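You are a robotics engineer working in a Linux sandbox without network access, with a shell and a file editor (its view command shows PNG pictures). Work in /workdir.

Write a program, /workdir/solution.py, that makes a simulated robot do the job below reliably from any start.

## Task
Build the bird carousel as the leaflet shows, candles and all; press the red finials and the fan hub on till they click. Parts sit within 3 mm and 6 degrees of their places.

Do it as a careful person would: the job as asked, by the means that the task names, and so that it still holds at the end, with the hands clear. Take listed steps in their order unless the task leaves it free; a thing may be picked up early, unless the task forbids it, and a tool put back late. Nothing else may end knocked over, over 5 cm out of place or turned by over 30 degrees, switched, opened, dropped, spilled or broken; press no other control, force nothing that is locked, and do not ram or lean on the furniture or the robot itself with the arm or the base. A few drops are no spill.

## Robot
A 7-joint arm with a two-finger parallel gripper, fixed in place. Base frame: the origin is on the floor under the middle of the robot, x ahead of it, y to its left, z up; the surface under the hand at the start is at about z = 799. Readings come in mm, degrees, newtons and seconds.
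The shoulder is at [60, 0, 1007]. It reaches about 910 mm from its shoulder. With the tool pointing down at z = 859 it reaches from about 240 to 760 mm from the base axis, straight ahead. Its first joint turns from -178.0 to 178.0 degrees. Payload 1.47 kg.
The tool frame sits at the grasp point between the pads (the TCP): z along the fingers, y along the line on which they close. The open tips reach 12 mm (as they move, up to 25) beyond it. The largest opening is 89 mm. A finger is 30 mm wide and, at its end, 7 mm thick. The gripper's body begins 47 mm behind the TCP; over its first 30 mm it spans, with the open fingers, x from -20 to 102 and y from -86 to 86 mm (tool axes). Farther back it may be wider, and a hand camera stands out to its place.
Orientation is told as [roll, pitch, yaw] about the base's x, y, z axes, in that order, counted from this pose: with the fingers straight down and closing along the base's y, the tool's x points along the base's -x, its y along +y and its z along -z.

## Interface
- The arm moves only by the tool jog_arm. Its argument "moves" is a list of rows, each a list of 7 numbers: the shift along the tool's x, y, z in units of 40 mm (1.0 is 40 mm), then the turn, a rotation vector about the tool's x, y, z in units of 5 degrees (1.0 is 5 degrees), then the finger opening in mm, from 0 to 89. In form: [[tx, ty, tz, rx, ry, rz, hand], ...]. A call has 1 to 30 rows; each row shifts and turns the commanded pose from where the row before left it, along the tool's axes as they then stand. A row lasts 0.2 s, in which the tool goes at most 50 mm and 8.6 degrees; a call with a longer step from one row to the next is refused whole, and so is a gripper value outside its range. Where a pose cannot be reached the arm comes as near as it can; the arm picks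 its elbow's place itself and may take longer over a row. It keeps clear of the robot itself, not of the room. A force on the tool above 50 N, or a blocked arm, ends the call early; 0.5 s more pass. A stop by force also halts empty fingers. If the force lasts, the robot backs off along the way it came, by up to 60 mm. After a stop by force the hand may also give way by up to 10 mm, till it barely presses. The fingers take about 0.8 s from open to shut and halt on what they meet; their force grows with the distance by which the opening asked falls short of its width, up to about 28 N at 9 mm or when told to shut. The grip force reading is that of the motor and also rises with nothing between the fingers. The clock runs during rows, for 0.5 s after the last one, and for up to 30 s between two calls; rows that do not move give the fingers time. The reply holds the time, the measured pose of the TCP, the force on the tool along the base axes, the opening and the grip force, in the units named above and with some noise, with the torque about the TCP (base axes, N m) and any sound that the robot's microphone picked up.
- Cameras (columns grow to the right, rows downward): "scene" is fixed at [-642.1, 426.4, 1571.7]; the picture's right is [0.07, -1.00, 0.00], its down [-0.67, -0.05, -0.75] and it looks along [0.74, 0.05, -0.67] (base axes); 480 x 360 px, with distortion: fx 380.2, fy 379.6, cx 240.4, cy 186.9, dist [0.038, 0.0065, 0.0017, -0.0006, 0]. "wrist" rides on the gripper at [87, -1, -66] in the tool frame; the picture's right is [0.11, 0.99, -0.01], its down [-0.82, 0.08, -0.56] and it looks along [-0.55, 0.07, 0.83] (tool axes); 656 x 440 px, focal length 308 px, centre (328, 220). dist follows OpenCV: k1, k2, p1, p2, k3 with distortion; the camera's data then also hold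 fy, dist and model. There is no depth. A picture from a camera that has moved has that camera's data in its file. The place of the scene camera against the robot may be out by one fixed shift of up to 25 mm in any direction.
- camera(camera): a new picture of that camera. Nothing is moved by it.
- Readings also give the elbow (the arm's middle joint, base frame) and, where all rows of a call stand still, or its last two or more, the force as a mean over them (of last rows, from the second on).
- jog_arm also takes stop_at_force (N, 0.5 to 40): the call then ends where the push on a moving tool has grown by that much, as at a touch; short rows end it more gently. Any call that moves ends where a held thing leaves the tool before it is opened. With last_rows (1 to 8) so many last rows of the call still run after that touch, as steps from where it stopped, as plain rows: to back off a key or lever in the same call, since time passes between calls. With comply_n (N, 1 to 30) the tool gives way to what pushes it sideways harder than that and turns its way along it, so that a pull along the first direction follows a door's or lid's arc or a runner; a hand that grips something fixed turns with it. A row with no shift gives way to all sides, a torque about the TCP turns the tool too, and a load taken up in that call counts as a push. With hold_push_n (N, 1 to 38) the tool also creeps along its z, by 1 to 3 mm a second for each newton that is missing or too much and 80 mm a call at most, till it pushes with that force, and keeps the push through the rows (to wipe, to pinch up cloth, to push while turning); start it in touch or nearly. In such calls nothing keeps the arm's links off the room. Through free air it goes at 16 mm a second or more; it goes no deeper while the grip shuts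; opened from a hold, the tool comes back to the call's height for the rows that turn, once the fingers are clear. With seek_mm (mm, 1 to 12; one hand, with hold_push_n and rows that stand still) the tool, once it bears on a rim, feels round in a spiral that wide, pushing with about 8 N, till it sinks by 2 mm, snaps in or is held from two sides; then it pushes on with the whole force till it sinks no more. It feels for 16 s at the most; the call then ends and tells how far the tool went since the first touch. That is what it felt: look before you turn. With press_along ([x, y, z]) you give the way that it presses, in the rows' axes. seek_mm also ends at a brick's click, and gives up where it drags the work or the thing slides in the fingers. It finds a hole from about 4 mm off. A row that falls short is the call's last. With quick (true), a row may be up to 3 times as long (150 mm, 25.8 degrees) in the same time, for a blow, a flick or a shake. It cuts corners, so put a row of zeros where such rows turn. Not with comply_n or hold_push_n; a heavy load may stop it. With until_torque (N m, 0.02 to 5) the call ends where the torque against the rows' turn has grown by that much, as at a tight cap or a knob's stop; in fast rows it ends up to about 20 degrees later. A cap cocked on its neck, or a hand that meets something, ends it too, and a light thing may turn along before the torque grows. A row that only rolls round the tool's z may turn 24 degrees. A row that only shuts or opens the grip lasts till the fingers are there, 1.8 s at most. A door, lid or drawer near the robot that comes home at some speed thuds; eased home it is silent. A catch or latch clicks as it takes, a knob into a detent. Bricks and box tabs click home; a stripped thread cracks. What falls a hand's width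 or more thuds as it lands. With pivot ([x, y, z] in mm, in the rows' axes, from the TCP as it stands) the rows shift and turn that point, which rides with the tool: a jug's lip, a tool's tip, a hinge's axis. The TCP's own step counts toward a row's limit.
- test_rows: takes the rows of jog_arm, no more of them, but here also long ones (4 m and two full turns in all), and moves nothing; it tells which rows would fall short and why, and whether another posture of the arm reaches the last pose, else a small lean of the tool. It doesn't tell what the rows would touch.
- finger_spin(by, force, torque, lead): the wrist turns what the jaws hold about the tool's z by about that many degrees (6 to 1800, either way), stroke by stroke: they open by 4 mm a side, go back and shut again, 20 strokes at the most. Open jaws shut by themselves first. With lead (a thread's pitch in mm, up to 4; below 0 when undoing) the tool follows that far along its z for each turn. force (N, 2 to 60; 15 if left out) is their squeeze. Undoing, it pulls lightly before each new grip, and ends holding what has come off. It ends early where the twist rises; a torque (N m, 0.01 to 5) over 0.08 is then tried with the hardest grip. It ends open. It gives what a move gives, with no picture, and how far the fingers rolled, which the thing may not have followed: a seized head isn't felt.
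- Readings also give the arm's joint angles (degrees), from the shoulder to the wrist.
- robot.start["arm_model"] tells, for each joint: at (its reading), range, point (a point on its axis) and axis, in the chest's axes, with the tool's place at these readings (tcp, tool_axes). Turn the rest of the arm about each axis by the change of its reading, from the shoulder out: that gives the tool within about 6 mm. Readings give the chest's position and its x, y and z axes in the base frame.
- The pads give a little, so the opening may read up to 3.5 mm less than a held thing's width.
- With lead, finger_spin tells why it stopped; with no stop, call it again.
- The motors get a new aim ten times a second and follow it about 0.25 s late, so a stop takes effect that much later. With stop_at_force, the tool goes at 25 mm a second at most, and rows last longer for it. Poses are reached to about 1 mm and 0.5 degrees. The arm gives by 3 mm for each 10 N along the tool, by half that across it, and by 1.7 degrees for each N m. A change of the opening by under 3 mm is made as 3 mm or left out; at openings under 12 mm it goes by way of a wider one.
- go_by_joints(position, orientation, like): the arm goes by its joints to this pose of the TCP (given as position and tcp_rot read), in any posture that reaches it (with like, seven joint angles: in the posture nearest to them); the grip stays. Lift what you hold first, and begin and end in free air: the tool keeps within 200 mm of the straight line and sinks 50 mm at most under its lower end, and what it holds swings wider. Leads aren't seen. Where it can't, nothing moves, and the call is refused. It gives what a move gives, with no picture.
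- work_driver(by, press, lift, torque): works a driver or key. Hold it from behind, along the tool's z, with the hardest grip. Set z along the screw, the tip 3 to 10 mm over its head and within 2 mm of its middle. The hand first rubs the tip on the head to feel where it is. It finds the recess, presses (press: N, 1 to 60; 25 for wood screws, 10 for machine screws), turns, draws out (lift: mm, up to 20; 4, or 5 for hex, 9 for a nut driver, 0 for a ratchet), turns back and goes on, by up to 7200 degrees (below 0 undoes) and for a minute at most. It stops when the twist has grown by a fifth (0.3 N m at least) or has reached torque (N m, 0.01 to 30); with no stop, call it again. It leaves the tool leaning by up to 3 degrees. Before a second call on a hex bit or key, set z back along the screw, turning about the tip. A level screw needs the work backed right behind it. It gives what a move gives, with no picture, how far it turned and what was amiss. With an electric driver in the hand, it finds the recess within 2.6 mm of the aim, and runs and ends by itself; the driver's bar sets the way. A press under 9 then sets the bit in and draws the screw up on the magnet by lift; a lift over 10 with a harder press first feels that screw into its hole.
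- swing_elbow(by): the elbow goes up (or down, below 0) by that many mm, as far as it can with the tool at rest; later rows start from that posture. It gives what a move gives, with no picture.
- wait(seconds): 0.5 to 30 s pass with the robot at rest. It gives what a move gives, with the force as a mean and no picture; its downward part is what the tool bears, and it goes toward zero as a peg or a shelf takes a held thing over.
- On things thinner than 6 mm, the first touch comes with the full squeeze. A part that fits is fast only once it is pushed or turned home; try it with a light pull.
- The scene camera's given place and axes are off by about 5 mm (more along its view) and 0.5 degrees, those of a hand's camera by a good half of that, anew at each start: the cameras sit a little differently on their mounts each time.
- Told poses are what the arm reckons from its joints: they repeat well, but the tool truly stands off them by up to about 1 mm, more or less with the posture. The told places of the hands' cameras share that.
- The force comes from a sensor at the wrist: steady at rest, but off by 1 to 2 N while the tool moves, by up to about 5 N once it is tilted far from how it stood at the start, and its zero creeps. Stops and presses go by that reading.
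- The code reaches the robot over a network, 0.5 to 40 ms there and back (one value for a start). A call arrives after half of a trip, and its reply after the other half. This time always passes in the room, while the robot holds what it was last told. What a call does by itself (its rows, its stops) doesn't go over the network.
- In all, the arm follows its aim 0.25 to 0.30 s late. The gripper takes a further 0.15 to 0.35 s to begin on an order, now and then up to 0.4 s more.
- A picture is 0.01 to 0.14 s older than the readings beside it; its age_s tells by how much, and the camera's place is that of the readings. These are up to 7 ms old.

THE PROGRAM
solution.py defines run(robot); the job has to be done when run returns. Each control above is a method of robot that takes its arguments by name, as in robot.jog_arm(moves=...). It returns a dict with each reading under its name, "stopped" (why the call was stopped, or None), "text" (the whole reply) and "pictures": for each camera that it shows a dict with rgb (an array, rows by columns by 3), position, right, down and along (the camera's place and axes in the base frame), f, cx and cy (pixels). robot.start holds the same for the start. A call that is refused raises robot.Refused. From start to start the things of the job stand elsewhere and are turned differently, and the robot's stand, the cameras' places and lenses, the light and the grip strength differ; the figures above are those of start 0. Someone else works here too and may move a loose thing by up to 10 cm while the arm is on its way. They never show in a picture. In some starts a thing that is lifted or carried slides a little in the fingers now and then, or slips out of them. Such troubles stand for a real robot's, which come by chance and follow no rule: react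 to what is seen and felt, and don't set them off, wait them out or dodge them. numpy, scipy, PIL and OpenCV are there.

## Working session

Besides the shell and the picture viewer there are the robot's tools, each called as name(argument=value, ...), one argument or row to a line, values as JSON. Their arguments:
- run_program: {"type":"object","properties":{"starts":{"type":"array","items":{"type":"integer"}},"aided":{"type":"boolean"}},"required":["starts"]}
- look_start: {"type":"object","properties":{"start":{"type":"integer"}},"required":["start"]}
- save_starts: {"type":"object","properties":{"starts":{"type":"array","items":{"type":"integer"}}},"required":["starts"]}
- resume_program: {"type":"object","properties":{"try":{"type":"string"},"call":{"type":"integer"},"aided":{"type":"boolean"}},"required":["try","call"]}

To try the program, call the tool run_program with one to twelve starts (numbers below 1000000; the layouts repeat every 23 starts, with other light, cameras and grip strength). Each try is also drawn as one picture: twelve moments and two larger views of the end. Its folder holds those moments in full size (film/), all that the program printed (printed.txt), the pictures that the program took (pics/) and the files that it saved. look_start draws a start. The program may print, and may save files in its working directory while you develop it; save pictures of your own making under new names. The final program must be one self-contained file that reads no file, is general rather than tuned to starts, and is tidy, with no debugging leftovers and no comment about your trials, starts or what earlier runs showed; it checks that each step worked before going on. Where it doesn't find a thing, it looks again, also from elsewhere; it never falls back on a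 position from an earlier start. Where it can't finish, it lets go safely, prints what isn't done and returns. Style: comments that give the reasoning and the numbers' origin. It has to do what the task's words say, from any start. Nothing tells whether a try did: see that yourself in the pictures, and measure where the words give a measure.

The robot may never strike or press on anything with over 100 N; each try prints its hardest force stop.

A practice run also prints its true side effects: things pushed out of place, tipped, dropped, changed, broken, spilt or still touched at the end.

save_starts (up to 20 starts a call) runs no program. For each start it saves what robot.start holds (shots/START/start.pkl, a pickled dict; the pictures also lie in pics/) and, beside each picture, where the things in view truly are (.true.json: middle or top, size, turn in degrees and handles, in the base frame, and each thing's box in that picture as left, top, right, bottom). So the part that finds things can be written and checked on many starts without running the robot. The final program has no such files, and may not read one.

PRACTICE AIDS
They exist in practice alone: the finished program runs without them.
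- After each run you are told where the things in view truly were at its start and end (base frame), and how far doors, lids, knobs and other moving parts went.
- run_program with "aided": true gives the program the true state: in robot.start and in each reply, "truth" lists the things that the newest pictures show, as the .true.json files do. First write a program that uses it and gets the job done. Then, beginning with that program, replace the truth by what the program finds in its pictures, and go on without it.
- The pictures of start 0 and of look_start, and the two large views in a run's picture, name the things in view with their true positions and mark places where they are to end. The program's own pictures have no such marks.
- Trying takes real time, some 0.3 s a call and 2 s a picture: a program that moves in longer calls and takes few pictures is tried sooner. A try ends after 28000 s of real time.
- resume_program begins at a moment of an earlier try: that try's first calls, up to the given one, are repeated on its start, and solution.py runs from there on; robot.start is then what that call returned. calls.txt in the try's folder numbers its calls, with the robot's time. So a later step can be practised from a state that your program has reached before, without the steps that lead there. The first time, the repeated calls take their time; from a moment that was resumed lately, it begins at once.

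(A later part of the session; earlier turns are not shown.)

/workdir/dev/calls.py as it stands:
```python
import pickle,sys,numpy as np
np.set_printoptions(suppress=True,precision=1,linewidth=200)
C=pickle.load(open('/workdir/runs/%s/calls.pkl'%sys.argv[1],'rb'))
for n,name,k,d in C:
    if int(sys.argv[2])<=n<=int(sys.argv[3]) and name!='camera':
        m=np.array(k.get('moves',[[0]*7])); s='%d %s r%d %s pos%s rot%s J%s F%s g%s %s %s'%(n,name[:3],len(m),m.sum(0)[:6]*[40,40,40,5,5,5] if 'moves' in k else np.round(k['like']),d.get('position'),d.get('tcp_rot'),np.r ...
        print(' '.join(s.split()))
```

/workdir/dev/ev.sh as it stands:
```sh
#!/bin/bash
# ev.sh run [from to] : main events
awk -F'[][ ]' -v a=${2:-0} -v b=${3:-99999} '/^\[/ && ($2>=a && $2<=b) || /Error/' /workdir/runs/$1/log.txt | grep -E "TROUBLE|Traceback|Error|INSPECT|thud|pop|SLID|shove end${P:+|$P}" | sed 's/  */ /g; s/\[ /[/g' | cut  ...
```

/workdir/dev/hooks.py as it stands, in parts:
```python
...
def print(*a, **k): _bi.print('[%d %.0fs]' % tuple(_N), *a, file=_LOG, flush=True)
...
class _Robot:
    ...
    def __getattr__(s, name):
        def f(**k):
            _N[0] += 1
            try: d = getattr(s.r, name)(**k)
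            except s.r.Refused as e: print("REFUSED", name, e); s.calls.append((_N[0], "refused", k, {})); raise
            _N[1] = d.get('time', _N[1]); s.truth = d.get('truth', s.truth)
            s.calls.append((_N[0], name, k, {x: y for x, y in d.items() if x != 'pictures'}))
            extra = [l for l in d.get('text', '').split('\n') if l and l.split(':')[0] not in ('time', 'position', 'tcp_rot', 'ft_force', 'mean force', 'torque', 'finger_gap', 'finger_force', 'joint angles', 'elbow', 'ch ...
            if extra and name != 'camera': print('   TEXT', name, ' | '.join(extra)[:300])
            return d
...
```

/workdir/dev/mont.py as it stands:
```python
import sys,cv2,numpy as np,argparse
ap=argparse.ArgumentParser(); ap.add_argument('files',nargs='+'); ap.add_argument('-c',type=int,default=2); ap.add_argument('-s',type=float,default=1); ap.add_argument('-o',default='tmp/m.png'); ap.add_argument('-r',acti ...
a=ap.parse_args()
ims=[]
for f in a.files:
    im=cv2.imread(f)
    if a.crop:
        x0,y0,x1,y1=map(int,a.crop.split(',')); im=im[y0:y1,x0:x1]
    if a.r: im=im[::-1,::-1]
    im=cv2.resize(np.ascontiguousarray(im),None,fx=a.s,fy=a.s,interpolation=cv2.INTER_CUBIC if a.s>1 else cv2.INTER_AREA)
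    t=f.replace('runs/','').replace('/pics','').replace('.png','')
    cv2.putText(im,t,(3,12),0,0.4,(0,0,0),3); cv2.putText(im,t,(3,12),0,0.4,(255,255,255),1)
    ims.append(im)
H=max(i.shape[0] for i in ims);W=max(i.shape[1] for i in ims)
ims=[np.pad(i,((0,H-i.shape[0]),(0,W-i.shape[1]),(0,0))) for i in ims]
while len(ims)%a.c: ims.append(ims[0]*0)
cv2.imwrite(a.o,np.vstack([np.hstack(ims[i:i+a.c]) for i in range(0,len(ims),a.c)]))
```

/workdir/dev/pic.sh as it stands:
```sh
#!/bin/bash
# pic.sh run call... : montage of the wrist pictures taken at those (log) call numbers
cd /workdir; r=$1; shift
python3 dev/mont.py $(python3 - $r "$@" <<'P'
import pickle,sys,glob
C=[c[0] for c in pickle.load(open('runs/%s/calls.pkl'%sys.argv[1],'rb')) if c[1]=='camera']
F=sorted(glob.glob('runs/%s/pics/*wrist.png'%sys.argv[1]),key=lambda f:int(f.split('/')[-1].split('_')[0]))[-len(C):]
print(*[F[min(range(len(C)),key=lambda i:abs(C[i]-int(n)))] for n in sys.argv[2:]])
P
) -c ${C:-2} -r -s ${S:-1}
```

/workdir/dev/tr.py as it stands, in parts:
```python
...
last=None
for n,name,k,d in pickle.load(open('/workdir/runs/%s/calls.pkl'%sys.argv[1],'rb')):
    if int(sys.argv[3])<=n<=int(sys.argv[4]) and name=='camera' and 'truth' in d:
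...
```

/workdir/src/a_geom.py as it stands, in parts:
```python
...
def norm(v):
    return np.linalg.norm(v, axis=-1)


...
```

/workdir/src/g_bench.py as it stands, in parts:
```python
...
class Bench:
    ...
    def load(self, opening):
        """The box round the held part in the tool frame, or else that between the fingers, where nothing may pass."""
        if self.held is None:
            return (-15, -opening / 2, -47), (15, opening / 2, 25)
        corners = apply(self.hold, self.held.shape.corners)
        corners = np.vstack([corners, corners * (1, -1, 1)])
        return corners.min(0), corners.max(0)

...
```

run_program(
  starts=[6,7,9,12,0,8],
  aided=true,
)

```text
start 6: the program ran to its end; ended at 1441 s after 794 calls; force stops 0; side effects: carousel finial1 on the floor; flower press crank was changed; picture: runs/039_start6/film.png
truly, at the start (base frame, mm): carousel turntable middle [646.0, 202.0, 875.0], turned -6.0 degrees; little blue bird middle [336.0, 375.0, 819.0], turned -134.0 degrees; little blue bird middle [620.0, 26.0, 819.0], turned -65.0 degrees; turned pillar middle [495.0, 146.0, 868.0], turned 147.0 degrees; turned pillar middle [525.0, 108.0, 868.0], turned 132.0 degrees; bridge bar middle [363.0, 59.0, 805.0], turned -45.0 degrees; fan vane middle [-4.0, 327.0, 806.0], turned -56.0 degrees; fan vane middle [50.0, 466.0, 821.0], turned 136.0 degrees; fan vane middle [64.0, 530.0, 810.0], turned -156.0 degrees; fan vane middle [78.0, 335.0, 821.0], turned -45.0 degrees; fan vane middle [129.0, 385.0, 821.0], turned -46.0 degrees; fan vane middle [181.0, 435.0, 821.0], turned -46.0 degrees; little red candle middle [457.0, 117.0, 832.0], turned 53.0 degrees; little red candle middle [487.0,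 79.0, 832.0], turned 8.0 degrees; little red candle middle [516.0, 41.0, 832.0], turned 64.0 degrees; little red candle middle [554.0, 71.0, 832.0], turned 110.0 degrees
truly, at the end (base frame, mm): carousel turntable middle [586.0, -148.0, 832.0], turned -93.0 degrees; little blue bird middle [336.0, 375.0, 819.0], turned -134.0 degrees; little blue bird middle [620.0, 26.0, 819.0], turned -65.0 degrees; turned pillar middle [376.0, 263.0, 808.0], turned -57.0 degrees; turned pillar middle [485.0, 86.0, 868.0], turned -166.0 degrees; bridge bar middle [146.0, -82.0, 51.0], turned 63.0 degrees; fan vane middle [-4.0, 327.0, 806.0], turned -56.0 degrees; fan vane middle [50.0, 466.0, 821.0], turned 136.0 degrees; fan vane middle [64.0, 530.0, 810.0], turned -156.0 degrees; fan vane middle [78.0, 335.0, 821.0], turned -45.0 degrees; fan vane middle [129.0, 385.0, 821.0], turned -46.0 degrees; fan vane middle [181.0, 435.0, 821.0], turned -46.0 degrees; little red candle middle [489.0, 34.0, 833.0], turned 74.0 degrees; little red candle middle [531.0, 33.0, 833.0], turned 102.0 degrees; little red candle middle [530.0, 89.0, 833.0], turned 138.0 degrees; red finial middle [496.0, -83.0, 809.0], turned -73.0 degrees
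todo {'turntable': 1, 'bird': 2, 'candle': 4, 'pillar': 2, 'bridge': 1, 'finial': 2, 'hub': 1, 'vane': 6} [794, 1441.1]

start 7: the program ran to its end; ended at 1926 s after 1282 calls; force stops 0; side effects: none; picture: runs/039_start7/film.png
truly, at the start (base frame, mm): carousel turntable middle [424.0, 158.0, 873.0], turned -133.0 degrees; little blue bird middle [615.0, 214.0, 825.0], turned 180.0 degrees; little blue bird middle [721.0, 77.0, 825.0], turned -140.0 degrees; turned pillar middle [541.0, 168.0, 871.0], turned 95.0 degrees; turned pillar middle [572.0, 135.0, 871.0], turned 38.0 degrees; bridge bar middle [451.0, 47.0, 812.0], turned 124.0 degrees; fan vane middle [90.0, 318.0, 813.0], turned 119.0 degrees; fan vane middle [174.0, 526.0, 827.0], turned 130.0 degrees; fan vane middle [140.0, 358.0, 827.0], turned -50.0 degrees; fan vane middle [191.0, 402.0, 827.0], turned -50.0 degrees; fan vane middle [273.0, 460.0, 813.0], turned 53.0 degrees; little red candle middle [509.0, 137.0, 838.0], turned -130.0 degrees; little red candle middle [539.0, 104.0, 838.0], turned 58.0 degrees; little red candle middle [570.0, 72.0, 838.0], turned 33.0 degrees; little red candle middle [602.0, 102.0, 838.0], turned -164.0 degrees; red finial middle [687.0, 179.0, 816.0], turned -45.0 degrees
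truly, at the end (base frame, mm): carousel turntable middle [360.0, 293.0, 896.0], turned 104.0 degrees; little blue bird middle [334.0, 286.0, 866.0], turned -77.0 degrees; little blue bird middle [387.0, 299.0, 866.0], turned 104.0 degrees; turned pillar middle [346.0, 350.0, 884.0], turned -124.0 degrees; turned pillar middle [376.0, 235.0, 884.0], turned -117.0 degrees; bridge bar middle [361.0, 292.0, 930.0], turned -76.0 degrees; fan vane middle [407.0, 275.0, 972.0], turned -21.0 degrees; fan vane middle [368.0, 244.0, 972.0], turned -81.0 degrees; fan vane middle [353.0, 342.0, 972.0], turned 99.0 degrees; fan vane middle [314.0, 310.0, 972.0], turned 159.0 degrees; fan vane middle [322.0, 261.0, 972.0], turned -141.0 degrees; fan vane middle [399.0, 324.0, 972.0], turned 39.0 degrees; little red candle middle [305.0, 319.0, 851.0], turned -132.0 degrees; little red candle middle [416.0, 266.0, 851.0], turned 105.0 degrees; little red candle middle [325.0, 243.0, 851.0], turned 15.0 degrees; little red candle middle [397.0, 342.0, 851.0], turned -77.0 degrees
todo {} [1282, 1926.5]

start 9: the program ran to its end; ended at 1490 s after 876 calls; force stops 0; side effects: none; picture: runs/039_start9/film.png
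truly, at the start (base frame, mm): carousel turntable middle [745.0, 125.0, 881.0], turned -122.0 degrees; little blue bird middle [646.0, 349.0, 826.0], turned -143.0 degrees; little blue bird middle [522.0, 29.0, 826.0], turned 70.0 degrees; turned pillar middle [567.0, 260.0, 874.0], turned -97.0 degrees; turned pillar middle [594.0, 220.0, 874.0], turned 5.0 degrees; bridge bar middle [482.0, 166.0, 812.0], turned -64.0 degrees; fan vane middle [117.0, 526.0, 827.0], turned 140.0 degrees; fan vane middle [273.0, 266.0, 813.0], turned -66.0 degrees; fan vane middle [213.0, 687.0, 818.0], turned -170.0 degrees; fan vane middle [301.0, 575.0, 828.0], turned 103.0 degrees; fan vane middle [249.0, 509.0, 827.0], turned -40.0 degrees; fan vane middle [118.0, 443.0, 813.0], turned 107.0 degrees; little red candle middle [528.0, 233.0, 839.0], turned 34.0 degrees; little red candle middle [554.0, 194.0, 839.0], turned 51.0 degrees; little red candle middle [581.0, 154.0, 839.0], turned 135.0 degrees; little red candle middle [620.0, 181.0, 839.0], turned -127.0 degrees
truly, at the end (base frame, mm): little blue bird middle [646.0, 349.0, 826.0], turned -143.0 degrees; little blue bird middle [522.0, 29.0, 826.0], turned 70.0 degrees; turned pillar middle [567.0, 260.0, 874.0], turned -97.0 degrees; turned pillar middle [594.0, 220.0, 874.0], turned 5.0 degrees; bridge bar middle [482.0, 166.0, 812.0], turned -64.0 degrees; fan vane middle [117.0, 526.0, 827.0], turned 140.0 degrees; fan vane middle [273.0, 266.0, 813.0], turned -66.0 degrees; fan vane middle [213.0, 687.0, 818.0], turned -170.0 degrees; fan vane middle [301.0, 575.0, 828.0], turned 103.0 degrees; fan vane middle [249.0, 509.0, 827.0], turned -40.0 degrees; fan vane middle [118.0, 443.0, 813.0], turned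 107.0 degrees; little red candle middle [528.0, 233.0, 839.0], turned 34.0 degrees; little red candle middle [554.0, 194.0, 839.0], turned 51.0 degrees; little red candle middle [581.0, 154.0, 839.0], turned 135.0 degrees; little red candle middle [620.0, 181.0, 839.0], turned -127.0 degrees; red finial middle [559.0, -23.0, 816.0], turned -145.0 degrees
todo {'turntable': 1, 'bird': 2, 'candle': 4, 'pillar': 2, 'bridge': 1, 'finial': 2, 'hub': 1, 'vane': 6} [876, 1490.1]

start 12: the program ran to its end; ended at 2354 s after 1425 calls; force stops 0; side effects: none; picture: runs/039_start12/film.png
truly, at the start (base frame, mm): carousel turntable middle [356.0, 261.0, 876.0], turned -87.0 degrees; little blue bird middle [565.0, 133.0, 813.0], turned -22.0 degrees; little blue bird middle [519.0, 341.0, 813.0], turned -141.0 degrees; turned pillar middle [440.0, 229.0, 863.0], turned -57.0 degrees; turned pillar middle [479.0, 199.0, 863.0], turned 84.0 degrees; bridge bar middle [289.0, 107.0, 799.0], turned -46.0 degrees; fan vane middle [-68.0, 501.0, 815.0], turned 126.0 degrees; fan vane middle [-8.0, 544.0, 815.0], turned 126.0 degrees; fan vane middle [52.0, 587.0, 815.0], turned 126.0 degrees; fan vane middle [21.0, 366.0, 805.0], turned 51.0 degrees; fan vane middle [119.0, 570.0, 805.0], turned 129.0 degrees; fan vane middle [120.0, 493.0, 815.0], turned -54.0 degrees; little red candle middle [411.0, 189.0, 827.0], turned -151.0 degrees; little red candle middle [450.0, 160.0, 827.0], turned -24.0 degrees; little red candle middle [489.0, 130.0, 827.0], turned -90.0 degrees; little red candle middle [519.0, 169.0, 827.0], turned 110.0 degrees
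truly, at the end (base frame, mm): carousel turntable middle [209.0, 349.0, 890.0], turned -174.0 degrees; little blue bird middle [205.0, 378.0, 857.0], turned -157.0 degrees; little blue bird middle [212.0, 320.0, 857.0], turned 4.0 degrees; turned pillar middle [144.0, 341.0, 878.0], turned -43.0 degrees; bridge bar middle [209.0, 350.0, 928.0], turned 7.0 degrees; fan vane middle [156.0, 338.0, 974.0], turned -169.0 degrees; fan vane middle [245.0, 308.0, 974.0], turned -49.0 degrees; fan vane middle [262.0, 360.0, 974.0], turned 11.0 degrees; fan vane middle [192.0, 297.0, 974.0], turned -109.0 degrees; fan vane middle [226.0, 401.0, 974.0], turned 71.0 degrees; fan vane middle [173.0, 390.0, 974.0], turned 131.0 degrees; little red candle middle [159.0, 394.0, 842.0], turned 83.0 degrees; little red candle middle [246.0, 407.0, 842.0], turned -180.0 degrees; little red candle middle [259.0, 303.0, 842.0], turned -69.0 degrees; little red candle middle [173.0, 292.0, 841.0], turned -16.0 degrees; red finial middle [144.0, 341.0, 946.0], turned -53.0 degrees
todo {'bird': 1} [1425, 2353.8]

start 0: the program ran to its end; ended at 1448 s after 713 calls; force stops 0; side effects: none; picture: runs/039_start0/film.png
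truly, at the start (base frame, mm): carousel turntable middle [662.0, 262.0, 869.0], turned 67.0 degrees; little blue bird middle [595.0, 49.0, 817.0], turned 48.0 degrees; little blue bird middle [497.0, -47.0, 817.0], turned -32.0 degrees; turned pillar middle [495.0, 187.0, 863.0], turned -178.0 degrees; turned pillar middle [525.0, 154.0, 863.0], turned -35.0 degrees; bridge bar middle [371.0, 41.0, 804.0], turned -43.0 degrees; fan vane middle [22.0, 454.0, 819.0], turned 138.0 degrees; fan vane middle [67.0, 504.0, 819.0], turned 138.0 degrees; fan vane middle [112.0, 554.0, 819.0], turned 138.0 degrees; fan vane middle [77.0, 362.0, 814.0], turned 0.0 degrees; fan vane middle [146.0, 434.0, 819.0], turned -42.0 degrees; fan vane middle [223.0, 432.0, 805.0], turned 61.0 degrees; little red candle middle [462.0, 158.0, 830.0], turned -119.0 degrees; little red candle middle [492.0, 124.0, 830.0], turned 21.0 degrees; little red candle middle [521.0, 91.0, 830.0], turned 58.0 degrees; little red candle middle [555.0, 120.0, 830.0], turned 87.0 degrees
truly, at the end (base frame, mm): carousel turntable middle [257.0, 277.0, 887.0], turned 162.0 degrees; little blue bird middle [595.0, 49.0, 817.0], turned 48.0 degrees; turned pillar middle [495.0, 187.0, 863.0], turned -178.0 degrees; turned pillar middle [525.0, 154.0, 863.0], turned -35.0 degrees; bridge bar middle [371.0, 41.0, 804.0], turned -43.0 degrees; fan vane middle [22.0, 454.0, 819.0], turned 138.0 degrees; fan vane middle [67.0, 504.0, 819.0], turned 138.0 degrees; fan vane middle [112.0, 554.0, 819.0], turned 138.0 degrees; fan vane middle [77.0, 362.0, 814.0], turned 0.0 degrees; fan vane middle [146.0, 434.0, 819.0], turned -42.0 degrees; fan vane middle [223.0, 432.0, 805.0], turned 61.0 degrees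; little red candle middle [492.0, 124.0, 830.0], turned 21.0 degrees; little red candle middle [521.0, 91.0, 830.0], turned 58.0 degrees; little red candle middle [555.0, 120.0, 830.0], turned 87.0 degrees; fan hub middle [471.0, 24.0, 807.0], turned -149.0 degrees; vane board middle [106.0, 469.0, 808.0], turned -42.0 degrees
todo {'bird': 2, 'candle': 4, 'pillar': 2, 'bridge': 1, 'finial': 2, 'hub': 1, 'vane': 6} [713, 1448.0]

start 8: the program ran to its end; ended at 1788 s after 1173 calls; force stops 0; side effects: none; picture: runs/039_start8/film.png
truly, at the start (base frame, mm): carousel turntable middle [494.0, 278.0, 889.0], turned 86.0 degrees; little blue bird middle [714.0, 113.0, 828.0], turned -156.0 degrees; little blue bird middle [349.0, 477.0, 828.0], turned -144.0 degrees; turned pillar middle [569.0, 233.0, 877.0], turned -30.0 degrees; turned pillar middle [601.0, 198.0, 877.0], turned 140.0 degrees; bridge bar middle [318.0, 158.0, 815.0], turned -56.0 degrees; fan vane middle [1.0, 521.0, 818.0], turned -84.0 degrees; fan vane middle [88.0, 585.0, 830.0], turned 132.0 degrees; fan vane middle [141.0, 632.0, 830.0], turned 132.0 degrees; fan vane middle [85.0, 421.0, 815.0], turned -46.0 degrees; fan vane middle [233.0, 510.0, 815.0], turned -176.0 degrees; fan vane middle [138.0, 326.0, 815.0], turned 113.0 degrees; little red candle middle [534.0, 200.0, 842.0], turned 69.0 degrees; little red candle middle [567.0, 166.0, 842.0], turned -100.0 degrees; little red candle middle [599.0, 131.0, 842.0], turned 92.0 degrees; little red candle middle [634.0, 163.0, 842.0], turned 97.0 degrees
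truly, at the end (base frame, mm): carousel turntable middle [274.0, 358.0, 902.0], turned 145.0 degrees; little blue bird middle [290.0, 381.0, 871.0], turned 148.0 degrees; little blue bird middle [258.0, 335.0, 871.0], turned -37.0 degrees; turned pillar middle [326.0, 322.0, 891.0], turned 30.0 degrees; turned pillar middle [222.0, 394.0, 891.0], turned 166.0 degrees; bridge bar middle [274.0, 359.0, 939.0], turned -34.0 degrees; fan vane middle [278.0, 411.0, 983.0], turned 85.0 degrees; fan vane middle [269.0, 306.0, 983.0], turned -95.0 degrees; fan vane middle [226.0, 336.0, 983.0], turned -155.0 degrees; fan vane middle [321.0, 381.0, 983.0], turned 25.0 degrees; fan vane middle [317.0, 328.0, 983.0], turned -35.0 degrees; fan vane middle [231.0, 389.0, 983.0], turned 145.0 degrees; little red candle middle [268.0, 424.0, 856.0], turned -85.0 degrees; little red candle middle [211.0, 342.0, 855.0], turned -152.0 degrees; little red candle middle [336.0, 375.0, 856.0], turned -141.0 degrees; little red candle middle [279.0, 293.0, 856.0], turned 79.0 degrees
todo {} [1173, 1788.4]
```

```bash
cd /workdir; for s in 6 9 0; do echo "== $s"; W=150 P="INJECT|WILL|took|PLAN [0-9]|search \w+ r(120|60|40)" dev/ev.sh 039_start$s | head -32; done
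```

```text
== 6
[1 0s] WILL DROP ['pillar', 'turntable', 'bridge']
[31 30s] search turntable r600 1.8s ['0.83 [645. 202. 874.] t0']
[31 30s] search candle r600 0.9s ['0.58 [457. 117. 831.] t0', '0.57 [516. 41. 831.] t0', '0.57 [554. 71. 831.] t0', '0.56 [487. 79. 831.] t0']
[31 30s] search pillar r120 0.6s ['0.65 [495. 147. 867.] t0', '0.59 [524. 109. 867.] t0']
[59 66s] search turntable r600 1.9s ['0.84 [646. 202. 875.] t0']
[59 66s] search bird r600 0.5s ['0.75 [336. 376. 818.] t0', '0.74 [621. 26. 819.] t0']
[59 66s] search candle r600 1.0s ['0.59 [458. 117. 832.] t0', '0.57 [555. 71. 832.] t0', '0.56 [517. 41. 832.] t0', '0.56 [488. 79. 832.] t0']
[59 66s] search pillar r120 0.7s ['0.64 [496. 147. 868.] t0', '0.61 [525. 109. 868.] t0']
[59 66s] search bridge r600 0.9s ['0.79 [364. 60. 805.] t0']
[59 66s] search finial r600 1.0s ['0.77 [497. -84. 809.] t90', '0.77 [386. 89. 809.] t90']
[59 66s] search hub r600 0.7s ['0.84 [386. 308. 808.] t0']
[59 66s] search vane r600 7.2s ['0.85 [77. 336. 820.] t0', '0.85 [181. 437. 821.] t0', '0.81 [129. 386. 821.] t0', '0.80 [-5. 328. 805.] t34', '0.77 [
[59 66s] PLAN 0.2s seat grasp [0. 0. 165.56] z[0. 0. -1.] yaw 180.0 w 5.9 costs 0.0 0.1 -0.0 lean 0 0 open 18 [19. 30. 0. 76. -0. 73. -155.] [56. -27.
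[69 98s] took turntable gap 6.0 width 5.9 off [-0.42 -0.1 0.39]
[74 105s] INJECT turntable [454.17 275.62 152.64]
[75 107s] TEXT jog_arm heard: thud
[76 108s] TROUBLE injected drop
[77 109s] TEXT jog_arm heard: thud, thud, thud
[78 111s] TEXT go_by_joints heard: thud
[104 135s] search turntable r600 1.8s ['0.20 [583. 711. 872.] t22', '0.16 [19. 330. 870.] t22']
[104 135s] search candle r600 1.1s ['0.43 [494. 29. 832.] t0', '0.38 [533. 31. 831.] t1', '0.34 [487. 85. 832.] t0', '0.30 [-225. 344. 832.] t0']
[104 135s] search pillar r120 0.7s ['0.59 [486. 86. 868.] t0', '0.19 [474. 97. 868.] t1']
[104 135s] search bridge r600 0.9s ['0.38 [692. 550. 806.] t1']
[104 135s] search finial r600 0.8s ['0.30 [-227. 346. 809.] t90']
[116 154s] search turntable r120 0.9s ['0.14 [456. 330. 870.] t22']
[116 154s] search turntable r120 1.7s ['0.15 [443. 300. 862.] t44']
[116 154s] search turntable r120 0.9s ['0.18 [449. 316. 839.] t128']
[116 154s] search turntable r120 1.7s ['0.14 [357. 237. 849.] t93']
[116 154s] search turntable r120 0.9s ['0.15 [424. 314. 882.] t147']
[116 154s] search turntable r120 1.7s ['0.14 [425. 291. 890.] t68']
[116 154s] search turntable r120 0.9s ['0.15 [448. 316. 875.] t128']
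[116 154s] search turntable r120 1.9s ['0.15 [340. 307. 863.] t104']
== 9
[1 0s] WILL DROP ['turntable', 'bridge', 'pillar']
[30 28s] search turntable r600 1.8s ['0.76 [746. 124. 881.] t0']
[30 28s] search candle r600 0.8s ['0.56 [581. 154. 839.] t0', '0.54 [621. 180. 839.] t0', '0.52 [555. 193. 839.] t0', '0.52 [529. 233. 839.] t0']
[30 28s] search pillar r120 0.6s ['0.67 [568. 259. 874.] t0', '0.49 [595. 220. 873.] t0']
[63 71s] search turntable r600 1.8s ['0.76 [745. 125. 881.] t0']
[63 71s] search bird r600 0.5s ['0.72 [522. 30. 826.] t0', '0.69 [646. 349. 825.] t0']
[63 71s] search candle r600 0.9s ['0.56 [581. 155. 839.] t0', '0.53 [620. 181. 839.] t0', '0.53 [528. 233. 839.] t0', '0.52 [554. 194. 839.] t0']
[63 71s] search pillar r120 0.7s ['0.70 [567. 260. 873.] t0', '0.52 [594. 220. 874.] t0']
[63 71s] search bridge r600 0.9s ['0.73 [482. 166. 812.] t2']
[63 71s] search finial r600 1.0s ['0.65 [558. -23. 816.] t90', '0.45 [591. 68. 815.] t90']
[63 71s] search hub r600 0.7s ['0.83 [614. -41. 814.] t0']
[63 71s] search vane r600 7.1s ['0.80 [273. 266. 813.] t37', '0.80 [119. 442. 813.] t38', '0.78 [249. 508. 827.] t1', '0.69 [301. 575. 828.] t14', '0.
[63 71s] PLAN 0.7s seat grasp [4.87 0. 162.83] z[-0.26 0. -0.97] yaw 180.0 w 5.8 costs 0.0 0.1 0.2 lean 15 15 open 18 [15. 44. 0. 56. -14. 75. 70.] [5
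[72 104s] took turntable gap 0.0 width 5.8 off [-0.54 0.74 1.22]
[73 106s] TROUBLE the fingers did not close on a turntable as they should
[73 106s] PLAN 0.6s seat grasp [4.87 0. 162.83] z[-0.26 0. -0.97] yaw 180.0 w 5.8 costs 0.0 0.1 0.2 lean 15 15 open 18 [10. 33. 0. 75. 1. 56. -4.] [56
[80 114s] TROUBLE a turntable is not where it was
[109 143s] search turntable r600 1.9s ['0.21 [-130. 349. 877.] t23', '0.19 [-227. 380. 877.] t23']
[121 161s] search turntable r120 1.0s ['0.09 [639. 159. 831.] t107']
[121 161s] search turntable r120 2.0s ['0.11 [656. 155. 872.] t66']
[121 161s] search turntable r120 1.1s ['0.09 [646. 174. 884.] t165']
[121 161s] search turntable r120 2.1s ['0.15 [636. 180. 880.] t47']
[121 161s] search turntable r120 1.0s ['0.10 [646. 157. 899.] t167']
[121 161s] search turntable r120 2.1s ['0.14 [635. 187. 900.] t36']
[121 161s] search turntable r120 1.1s ['0.10 [637. 189. 908.] t167']
[121 161s] search turntable r120 2.1s ['0.12 [640. 185. 910.] t37']
[121 161s] search turntable r120 1.1s ['0.12 [636. 174. 923.] t174']
[121 161s] search turntable r600 7.4s ['0.23 [-223. 371. 849.] t107', '0.22 [-115. 333. 849.] t106', '0.21 [-132. 354. 831.] t107', '0.19 [-113. 332. 
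[140 200s] search turntable r40 0.6s ['0.14 [-247. 385. 849.] t106']
[140 200s] search turntable r40 1.2s ['0.12 [-245. 350. 839.] t114']
[140 200s] search turntable r40 0.7s ['0.17 [-199. 336. 883.] t164']
[140 200s] search turntable r40 1.3s ['0.13 [-248. 387. 850.] t103']
== 0
[1 0s] WILL DROP ['bird', 'finial', 'candle']
[28 26s] search turntable r600 1.7s ['0.71 [661. 262. 867.] t0']
[28 26s] search candle r600 0.9s ['0.56 [491. 125. 828.] t0', '0.53 [521. 91. 828.] t0', '0.53 [461. 158. 828.] t0', '0.45 [554. 121. 827.] t0']
[28 26s] search pillar r120 0.6s ['0.62 [495. 187. 860.] t0', '0.57 [524. 154. 861.] t0']
[61 68s] search turntable r600 1.8s ['0.72 [662. 262. 869.] t0']
[61 68s] search bird r600 0.5s ['0.76 [594. 49. 817.] t0', '0.72 [496. -48. 817.] t0']
[61 68s] search candle r600 1.0s ['0.57 [491. 124. 830.] t0', '0.53 [462. 158. 830.] t1', '0.52 [521. 91. 830.] t0', '0.45 [554. 120. 829.] t0']
[61 68s] search pillar r120 0.6s ['0.62 [495. 187. 862.] t0', '0.58 [525. 154. 863.] t0']
[61 68s] search bridge r600 0.9s ['0.75 [370. 41. 804.] t0']
[61 68s] search finial r600 1.1s ['0.78 [370. 153. 808.] t90', '0.72 [434. -51. 808.] t90']
[61 68s] search hub r600 0.7s ['0.80 [470. 24. 807.] t0']
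[61 68s] search vane r600 6.1s ['0.83 [77. 362. 814.] t27', '0.80 [145. 434. 819.] t1', '0.78 [223. 432. 805.] t37', '0.76 [112. 554. 819.] t2', '0.74
[61 68s] PLAN 0.2s seat grasp [0. 0. 155.29] z[0. 0. -1.] yaw 180.0 w 5.5 costs 0.0 0.0 -0.0 lean 0 0 open 18 [24. 40. 0. 62. -0. 78. 11.] [55. -26. 0
[71 100s] took turntable gap 5.6 width 5.5 off [0.44 0.21 -1.02]
[88 122s] PLAN 3.9s seat grasp [18.32 0. 32.61] z[-0.5 0. -0.87] yaw 0.0 w 15.7 costs 1.8 0.9 3.8 lean 30 30 open 18 [14. 45. 0. 75. -17. 86. -30.] [7
[88 122s] PLAN 4.1s seat grasp [18.32 0. 32.61] z[-0.5 0. -0.87] yaw 0.0 w 15.7 costs 1.8 0.8 3.8 lean 30 30 open 18 [-12. 29. 0. 100. 10. 80. 15.] [7
[96 144s] took bird gap 15.6 width 15.7 off [0.11 -0.09 0.47]
[101 150s] INJECT bird [466.05 128.12 137.99]
[102 152s] TEXT jog_arm heard: thud
[103 154s] TROUBLE injected drop
[131 183s] search bird r600 1.0s ['0.31 [-227. 295. 817.] t0', '0.20 [-241. 277. 817.] t0']
[145 202s] search bird r120 1.8s ['0.17 [436. 149. 816.] t0']
[145 202s] search bird r120 1.3s ['0.30 [430. 152. 808.] t36']
[145 202s] search bird r120 1.3s ['0.27 [429. 150. 807.] t60']
[145 202s] search bird r120 1.8s ['0.30 [428. 151. 806.] t53']
[145 202s] search bird r120 1.2s ['0.17 [431. 155. 813.] t83']
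[145 202s] search bird r120 1.8s ['0.17 [437. 148. 815.] t96']
[145 202s] search bird r120 1.9s ['0.32 [433. 146. 810.] t132']
[145 202s] search bird r120 1.9s ['0.24 [432. 147. 812.] t149']
[145 202s] search bird r120 0.7s ['0.16 [429. 151. 815.] t160']
[145 202s] search bird r120 0.7s ['0.08 [442. 153. 835.] t31']
[145 202s] search bird r120 0.7s ['0.10 [436. 155. 823.] t58']
```

View /workdir/runs/039_start6/film.png

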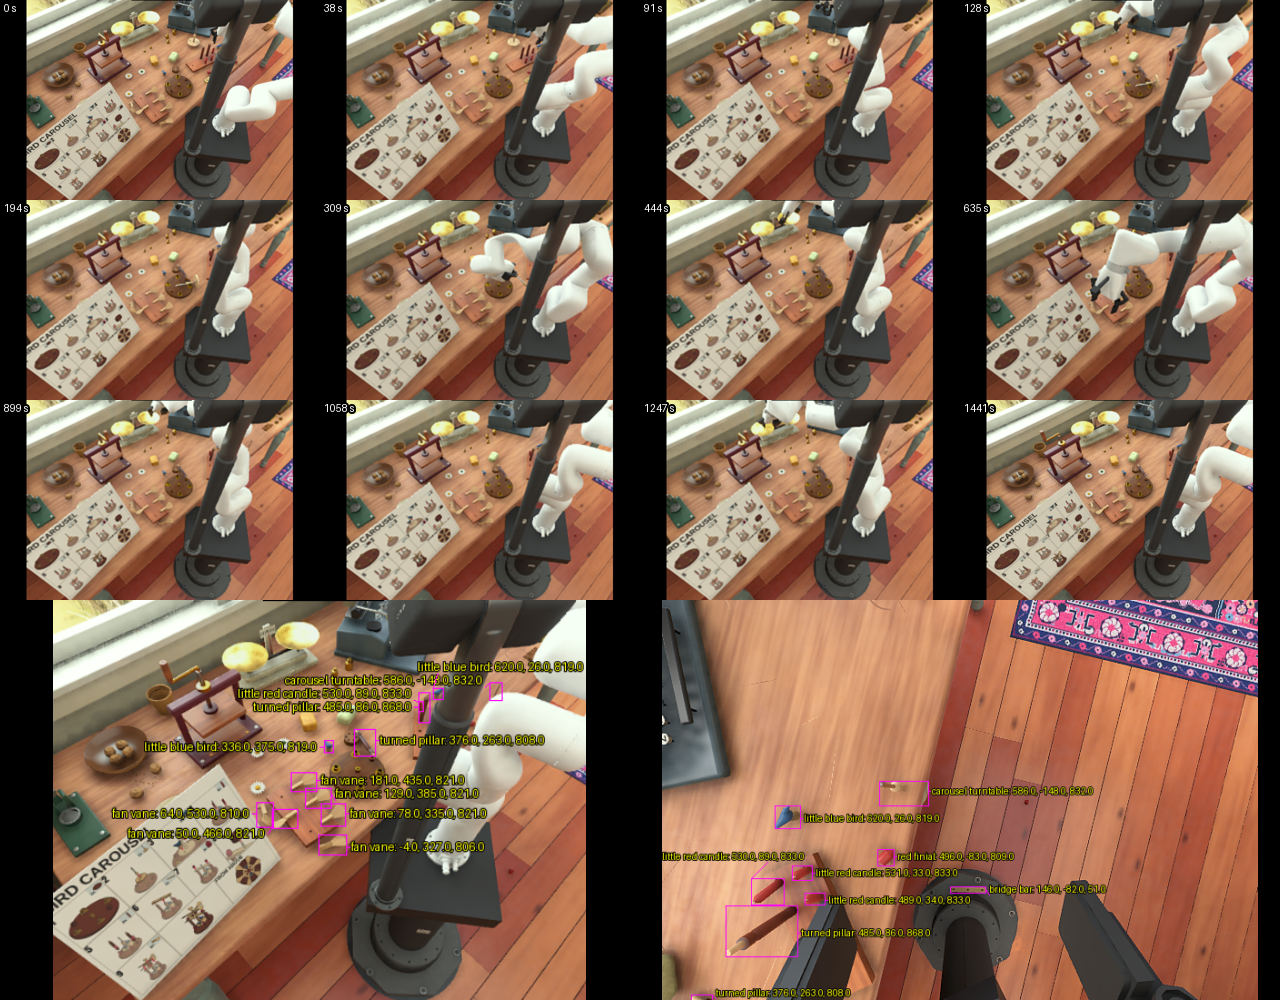

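```bash
cd /workdir && cat > dev/tr2.py <<'E'
# tr2.py run from to : things that move by more than 4 mm, call by call
import pickle,sys,numpy as np
known={}
for n,name,k,d in pickle.load(open('/workdir/runs/%s/calls.pkl'%sys.argv[1],'rb')):
    out=[]
    for t in d.get('truth',[]):
        w=t['name'].split()[-1][:5]; c=np.array(t['centre']); L=known.setdefault(w,[])
        if all(np.linalg.norm(c-o)>4 for o in L):
            L.append(c); out.append('%s %s t%d'%(w,[int(x) for x in c],t.get('tilt',0)))
    if out and int(sys.argv[2])<=n<=int(sys.argv[3]): print(n,name[:3],'%ds'%d.get('time',0),[int(x) for x in d.get('position',[])],' | '.join(out).replace(', ',' '))
E
python3 dev/tr2.py 039_start6 72 800 | head -40; echo; python3 dev/tr2.py 039_start9 60 880 | head; echo;  python3 dev/tr2.py 039_start0 98 880 | head
```

```text
72 jog 101s [645, 201, 1059] turnt [645 201 970] t0
73 go_ 104s [455, 273, 1117] turnt [454 275 1028] t1
75 jog 106s [455, 273, 1117] turnt [462 278 871] t14
76 jog 108s [455, 273, 1117] turnt [468 285 863] t22
77 jog 109s [455, 273, 1129] turnt [264 227 835] t97 | pilla [421 184 808] t90 | pilla [487 87 868] t2 | bar [146 -82 51] t1 | candl [426 49 835] t37 | candl [489 34 833] t17 | candl [531 33 833] t11 | candl [530 89 833] t16
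78 go_ 111s [407, -29, 1099] turnt [256 225 837] t94 | pilla [376 263 808] t90
87 cam 0s [] finia [373 -496 8] t125
199 jog 303s [231, 302, 894] turnt [256 225 881] t94
201 jog 306s [230, 301, 1059] turnt [254 224 1046] t93
202 go_ 308s [188, 214, 1002] turnt [136 152 994] t92
204 go_ 312s [183, 226, 1059] turnt [204 219 980] t3
206 jog 314s [183, 225, 1020] turnt [204 219 941] t3
208 jog 316s [231, 283, 1021] turnt [252 276 942] t3
210 jog 338s [230, 282, 1139] turnt [251 276 1061] t3
211 go_ 340s [473, 200, 1136] turnt [474 196 1055] t10
213 go_ 343s [637, -107, 1139] turnt [639 -99 1057] t18
215 jog 348s [638, -107, 999] turnt [640 -100 918] t18
216 jog 350s [639, -108, 963] turnt [640 -100 882] t18
217 jog 352s [639, -108, 954] turnt [640 -100 873] t18
218 jog 354s [639, -108, 954] turnt [638 -107 869] t22
219 jog 356s [632, -46, 977] turnt [639 -75 858] t0
220 go_ 358s [677, -24, 1054] turnt [635 -88 844] t0
221 jog 358s [676, -24, 1054] turnt [632 -94 844] t0
222 jog 359s [676, -24, 1054] turnt [629 -103 844] t0
223 jog 362s [676, -24, 1054] turnt [622 -123 845] t0
225 go_ 363s [586, 27, 1054] turnt [618 -134 844] t0
226 jog 364s [586, 27, 1054] turnt [616 -141 844] t0
227 jog 365s [587, 27, 1054] turnt [613 -150 844] t0
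229 go_ 366s [586, -77, 1054] turnt [609 -162 844] t0
230 jog 367s [586, -76, 1054] turnt [607 -168 844] t1
231 jog 368s [587, -76, 1054] turnt [604 -176 844] t1
233 jog 380s [587, -76, 1129] turnt [610 -171 832] t0
267 jog 420s [530, -29, 1084] turnt [607 -168 832] t0
326 go_ 542s [418, 309, 1057] turnt [604 -165 832] t0
442 jog 803s [-101, 411, 1129] turnt [601 -162 832] t0
532 go_ 948s [530, -29, 1084] turnt [598 -159 832] t0
589 jog 1052s [620, -81, 1085] turnt [595 -156 832] t0
630 jog 1151s [388, 120, 1098] turnt [591 -154 832] t0
686 jog 1255s [497, 588, 1130] turnt [588 -151 832] t0
743 go_ 1344s [-129, 485, 1059] turnt [585 -148 832] t0

71 jog 102s [742, 129, 968] turnt [815 109 866] t0
72 jog 104s [741, 128, 967] turnt [810 104 851] t1
73 jog 105s [741, 128, 967] turnt [802 92 850] t1
74 jog 107s [741, 128, 1026] turnt [793 81 850] t1
75 go_ 110s [733, 50, 1055] turnt [782 65 850] t1
76 jog 110s [733, 50, 1055] turnt [779 59 850] t1
77 jog 111s [733, 49, 1055] turnt [775 52 851] t1
79 jog 113s [724, 119, 1031] turnt [767 38 850] t1
81 jog 116s [723, 119, 1135] turnt [758 21 850] t1
82 go_ 118s [424, -28, 1102] turnt [748 1 850] t1

99 jog 148s [510, -56, 978] bird [496 -47 965] t0
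100 go_ 149s [475, 137, 970] bird [464 127 954] t8
102 jog 152s [475, 137, 971] bird [433 146 810] t132
```

```bash
cd /workdir && python3 dev/tr2.py 039_start9 83 880 | awk 'NR%4==1' | head -12; python3 dev/calls.py 039_start9 70 73 | cut -c1-200; python3 dev/calls.py 039_start6 215 219 | cut -c1-200; dev/pic.sh 039_start9 70 78 80 113; python3 -c "
from PIL import Image
im=Image.open('/workdir/tmp/m.png'); im.resize((im.width*3//4,im.height*3//4)).save('/workdir/tmp/m.png')"
```

```text
83 jog 120s [424, -29, 1102] turnt [743 -10 850] t1
90 jog 126s [181, 343, 1101] turnt [724 -59 851] t1
97 jog 133s [288, 517, 1102] turnt [711 -112 851] t1
105 jog 140s [619, -96, 1104] turnt [702 -175 851] t1
71 jog r14 [ 0.3 -1.3 65.1 -1.7 -0.1 6.6] pos[742.0, 129.0, 968.8] rot[-0.1, 14.6, 121.2] J[ 16. 46. -2. 51. -13. 78. 76.] F[-0.4, 0.4, 0.4] g23.9
72 jog r3 [ 0. 0. 0. 0. 0. -0.] pos[741.9, 128.7, 967.6] rot[-0.1, 14.6, 121.2] J[ 16. 46. -2. 51. -13. 78. 76.] F[-0.3, 0.4, 0.2] g0.0
73 jog r3 [ 0. 0. 0. 0. 0. -0.] pos[741.9, 128.7, 967.6] rot[-0.1, 14.6, 121.2] J[ 16. 46. -2. 51. -13. 78. 76.] F[-0.2, 0.0, 0.3] g23.9
215 jog r11 [-131.3 3.2 47.6 0.2 -0.2 -0. ] pos[638.9, -107.8, 999.5] rot[-3.8, 69.6, 92.2] J[ 13. 26. -2. 98. -70. 82. 124.] F[0.3, 0.0, -0.1] g5.7
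216 jog r8 [-34.8 0.9 12.7 0. -0. -0. ] pos[639.1, -108.0, 963.6] rot[-3.8, 69.7, 92.3] J[ 13. 29. -2. 99. -70. 81. 128.] F[0.4, -0.3, -0.1] g5.7
217 jog r7 [-7.5 0.2 2.7 0. -0. -0. ] pos[639.4, -108.2, 954.8] rot[-3.7, 69.7, 92.3] J[ 13. 29. -2. 99. -70. 80. 129.] F[0.3, -0.1, 0.0] g5.7
218 jog r3 [ 0. 0. 0. 0. -0. -0.] pos[639.4, -108.2, 954.8] rot[-3.7, 69.7, 92.3] J[ 13. 29. -2. 99. -70. 80. 129.] F[0.4, -0.2, 0.6] g14.1
219 jog r8 [ 0. 0. -65. 0. -0. -0.] pos[632.3, -46.4, 977.5] rot[-3.8, 69.6, 92.3] J[ 18. 29. -0. 96. -67. 88. 128.] F[0.0, 0.3, 0.4] g14.1
```

View /workdir/tmp/m.png

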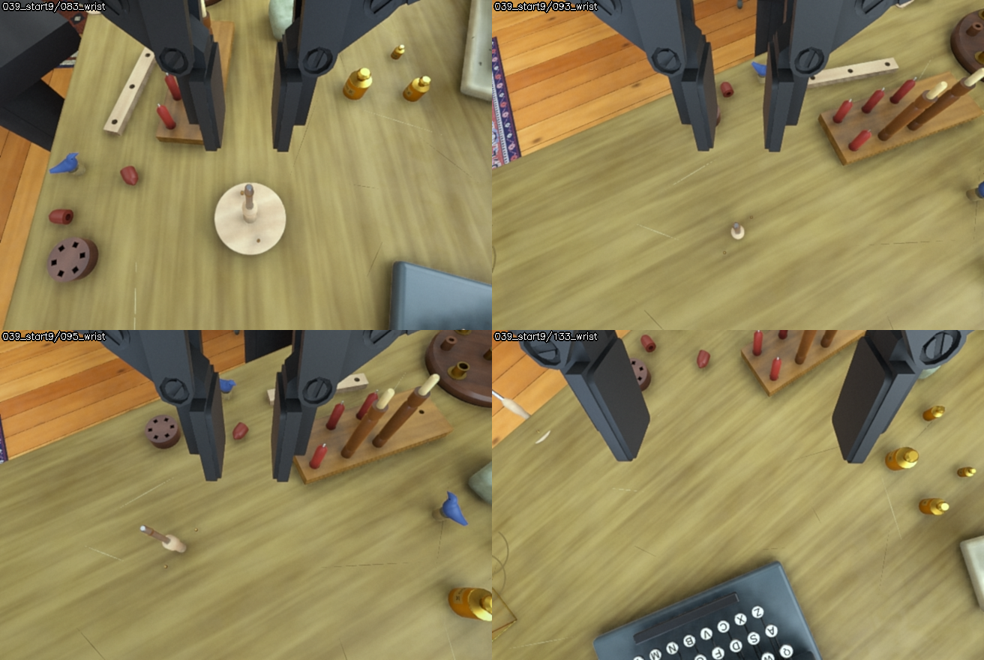

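```bash
cd /workdir; W=190 P="took|PLAN [0-9]|held|refit|match" dev/ev.sh 039_start6 188 212; echo; W=150 P="search bird" dev/ev.sh 039_start0 146 330 | awk '/TROUBLE/ || /\[.0\.[3-9]/' | head -20; sed -n 55,70p src/d_find.py; sed -n '/^def colour_share/,/^def peg_side/p' src/d_find.py
```

```text
[190 274s] PLAN 1.3s seat grasp [18.82 0. 155.75] z[-1. 0. -0.] yaw 180.0 w 5.9 costs 1.2 0.3 3.3 lean 6 90 open 18 [61. -8. 0. 146. -1. 48. -46.] [31. 38. 0. 93. 36. 133. -154.]
[196 296s] refit turntable m 0.65 d [-0.32 -0.56 -0.02] r [0.21 0.25 0.3 ] -> [279.6 153.5 842.21] z[-0.31 0.95 -0.08] yaw -3.7
[196 296s] match turntable m 0.68 d [0.06 -0.14 0.06] r [-0.01 -0.02 0.07] -> [279.74 153.39 842.29] z[-0.31 0.95 -0.08] yaw -3.7
[198 302s] took turntable gap 5.7 width 5.9 off [-0.16 -0.3 -0.32]
[200 304s] held turntable m 0.56 gap 5.7 foot [-0.1 -0.33 -0.69] r [0.01 -0.23 0. ] 
[209 316s] held turntable m 0.55 gap 5.7 foot [0.14 0.03 5.15] r [-0. 2.3 0.11] SLID
[209 316s] refit base m 0.80 d [-0.13 -0.05 -0.04] r [0. 0. -0.09] -> [248.93 277.53 799.19] z[-0. -0. 1.] yaw 140.4
[209 316s] refit base m 0.81 d [-0.03 0.05 -0.02] r [0. 0. -0.05] -> [248.9 277.58 799.17] z[-0. -0. 1.] yaw 140.3
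[209 316s] match base m 0.00 d [0. -0. 0.] r [-0. 0. -0.] -> [248.9 277.58 799.17] z[-0. -0. 1.] yaw 140.3
[209 316s] TROUBLE a base is not where it was

[158 243s] TROUBLE the arm fell short of a pose
[175 263s] search bird r120 1.9s ['0.30 [428. 154. 816.] t30']
[175 263s] search bird r120 2.1s ['0.46 [433. 146. 810.] t131']
[175 263s] search bird r120 2.0s ['0.46 [433. 146. 810.] t131']
[175 263s] search bird r120 2.1s ['0.47 [433. 146. 810.] t131']
[175 263s] search bird r600 7.3s ['0.32 [-222. 292. 835.] t0', '0.26 [-242. 279. 817.] t0', '0.26 [-237. 340. 825.] t90', '0.21 [-205. 431. 835.] t0']
[186 302s] TROUBLE the arm fell short of a pose
[202 322s] search bird r120 2.3s ['0.47 [432. 147. 810.] t131']
[202 322s] search bird r120 1.2s ['0.30 [429. 152. 808.] t144']
[202 322s] search bird r120 1.7s ['0.47 [432. 147. 810.] t131']
[202 322s] search bird r600 7.1s ['0.32 [-222. 292. 835.] t0', '0.26 [-242. 279. 817.] t0', '0.26 [-237. 340. 825.] t90', '0.21 [-205. 431. 835.] t0']
[213 361s] TROUBLE the arm fell short of a pose
[229 380s] search bird r120 1.5s ['0.31 [427. 154. 817.] t28']
[229 380s] search bird r120 1.7s ['0.33 [432. 147. 811.] t63']
[229 380s] search bird r120 1.7s ['0.46 [433. 146. 810.] t131']
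[229 380s] search bird r120 1.2s ['0.45 [433. 146. 810.] t131']
[229 380s] search bird r120 1.6s ['0.47 [433. 146. 810.] t131']
[229 380s] search bird r600 6.7s ['0.32 [-222. 292. 835.] t0', '0.26 [-242. 279. 817.] t0', '0.26 [-237. 340. 825.] t90', '0.21 [-205. 431. 835.] t0']
[240 421s] TROUBLE the arm fell short of a pose
[256 443s] search bird r120 1.5s ['0.31 [427. 154. 817.] t30']

# How each kind comes to rest: (turn from upright, height of its lowest point over the table, the
# turn about the vertical after which it looks the same again, or 0 if it is round).
UPRIGHT, LYING = np.eye(4), turn(Y, 90)
USUAL_RESTS = {
    'base': [(UPRIGHT, 0, 180)], 'turntable': [(UPRIGHT, 2, 0), (turn(Y, 22), 0, 360)],
    'pillar': [(UPRIGHT, 5, 0)], 'candle': [(UPRIGHT, 4, 0)], 'bird': [(UPRIGHT, 0, 360)],
    'bridge': [(UPRIGHT, 0, 180)], 'hub': [(UPRIGHT, 0, 60)], 'finial': [(LYING, 0, 360), (UPRIGHT, 0, 0)],
    'vane': [(UPRIGHT, BOARD_TOP - VANE_PEG, 360)] + [
        (turn(Y, pitch) @ turn(X, roll), 0, 360) for roll, pitch in ((-35, 12), (-80, -8), (90, -10), (131, 0), (168, 0))]}
FALLEN_RESTS = {
    'turntable': [(turn(Y, 107), 0, 360)], 'pillar': [(LYING, 0, 360)], 'candle': [(LYING, 0, 360)],
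    'bird': [(turn(Y, pitch) @ turn(X, roll), 0, 360) for pitch in (-12, 19) for roll in (-90, 90)],
    'bridge': [(turn(X, 90), 0, 180)], 'hub': [(turn(X, 180), 0, 0), (LYING, 0, 360)], 'vane': [(turn(Y, -90), 0, 360)]}


def colour_share(body, views, others):
    """How much of the body's visible surface has a colour that its kind may have."""
    points, normals = body.shape.skin(np.sqrt(body.shape.areas.sum() / 150))
    points, normals = apply(body.pose, points), normals @ body.pose[:3, :3].T
    fitting = [np.zeros(2)]
    for view in views:
        seen = points[(angle(view.eye - points, normals) < 60) & view.shows(points)]
        for other in others:
            seen = seen[~other.hides(view.eye, seen)]
        fitting.append(coloured(view.lab[view.cells(view.project(seen))], COLOURS[body.kind]))
    return np.concatenate(fitting).mean()


def peg_side(vane, views, others):
```

```bash
cd /workdir && dev/pic.sh 039_start0 135 140 145; python3 -c "
from PIL import Image
im=Image.open('/workdir/tmp/m.png'); im.resize((im.width*3//4,im.height*3//4)).save('/workdir/tmp/m.png')"
```

```text
(no output)
```

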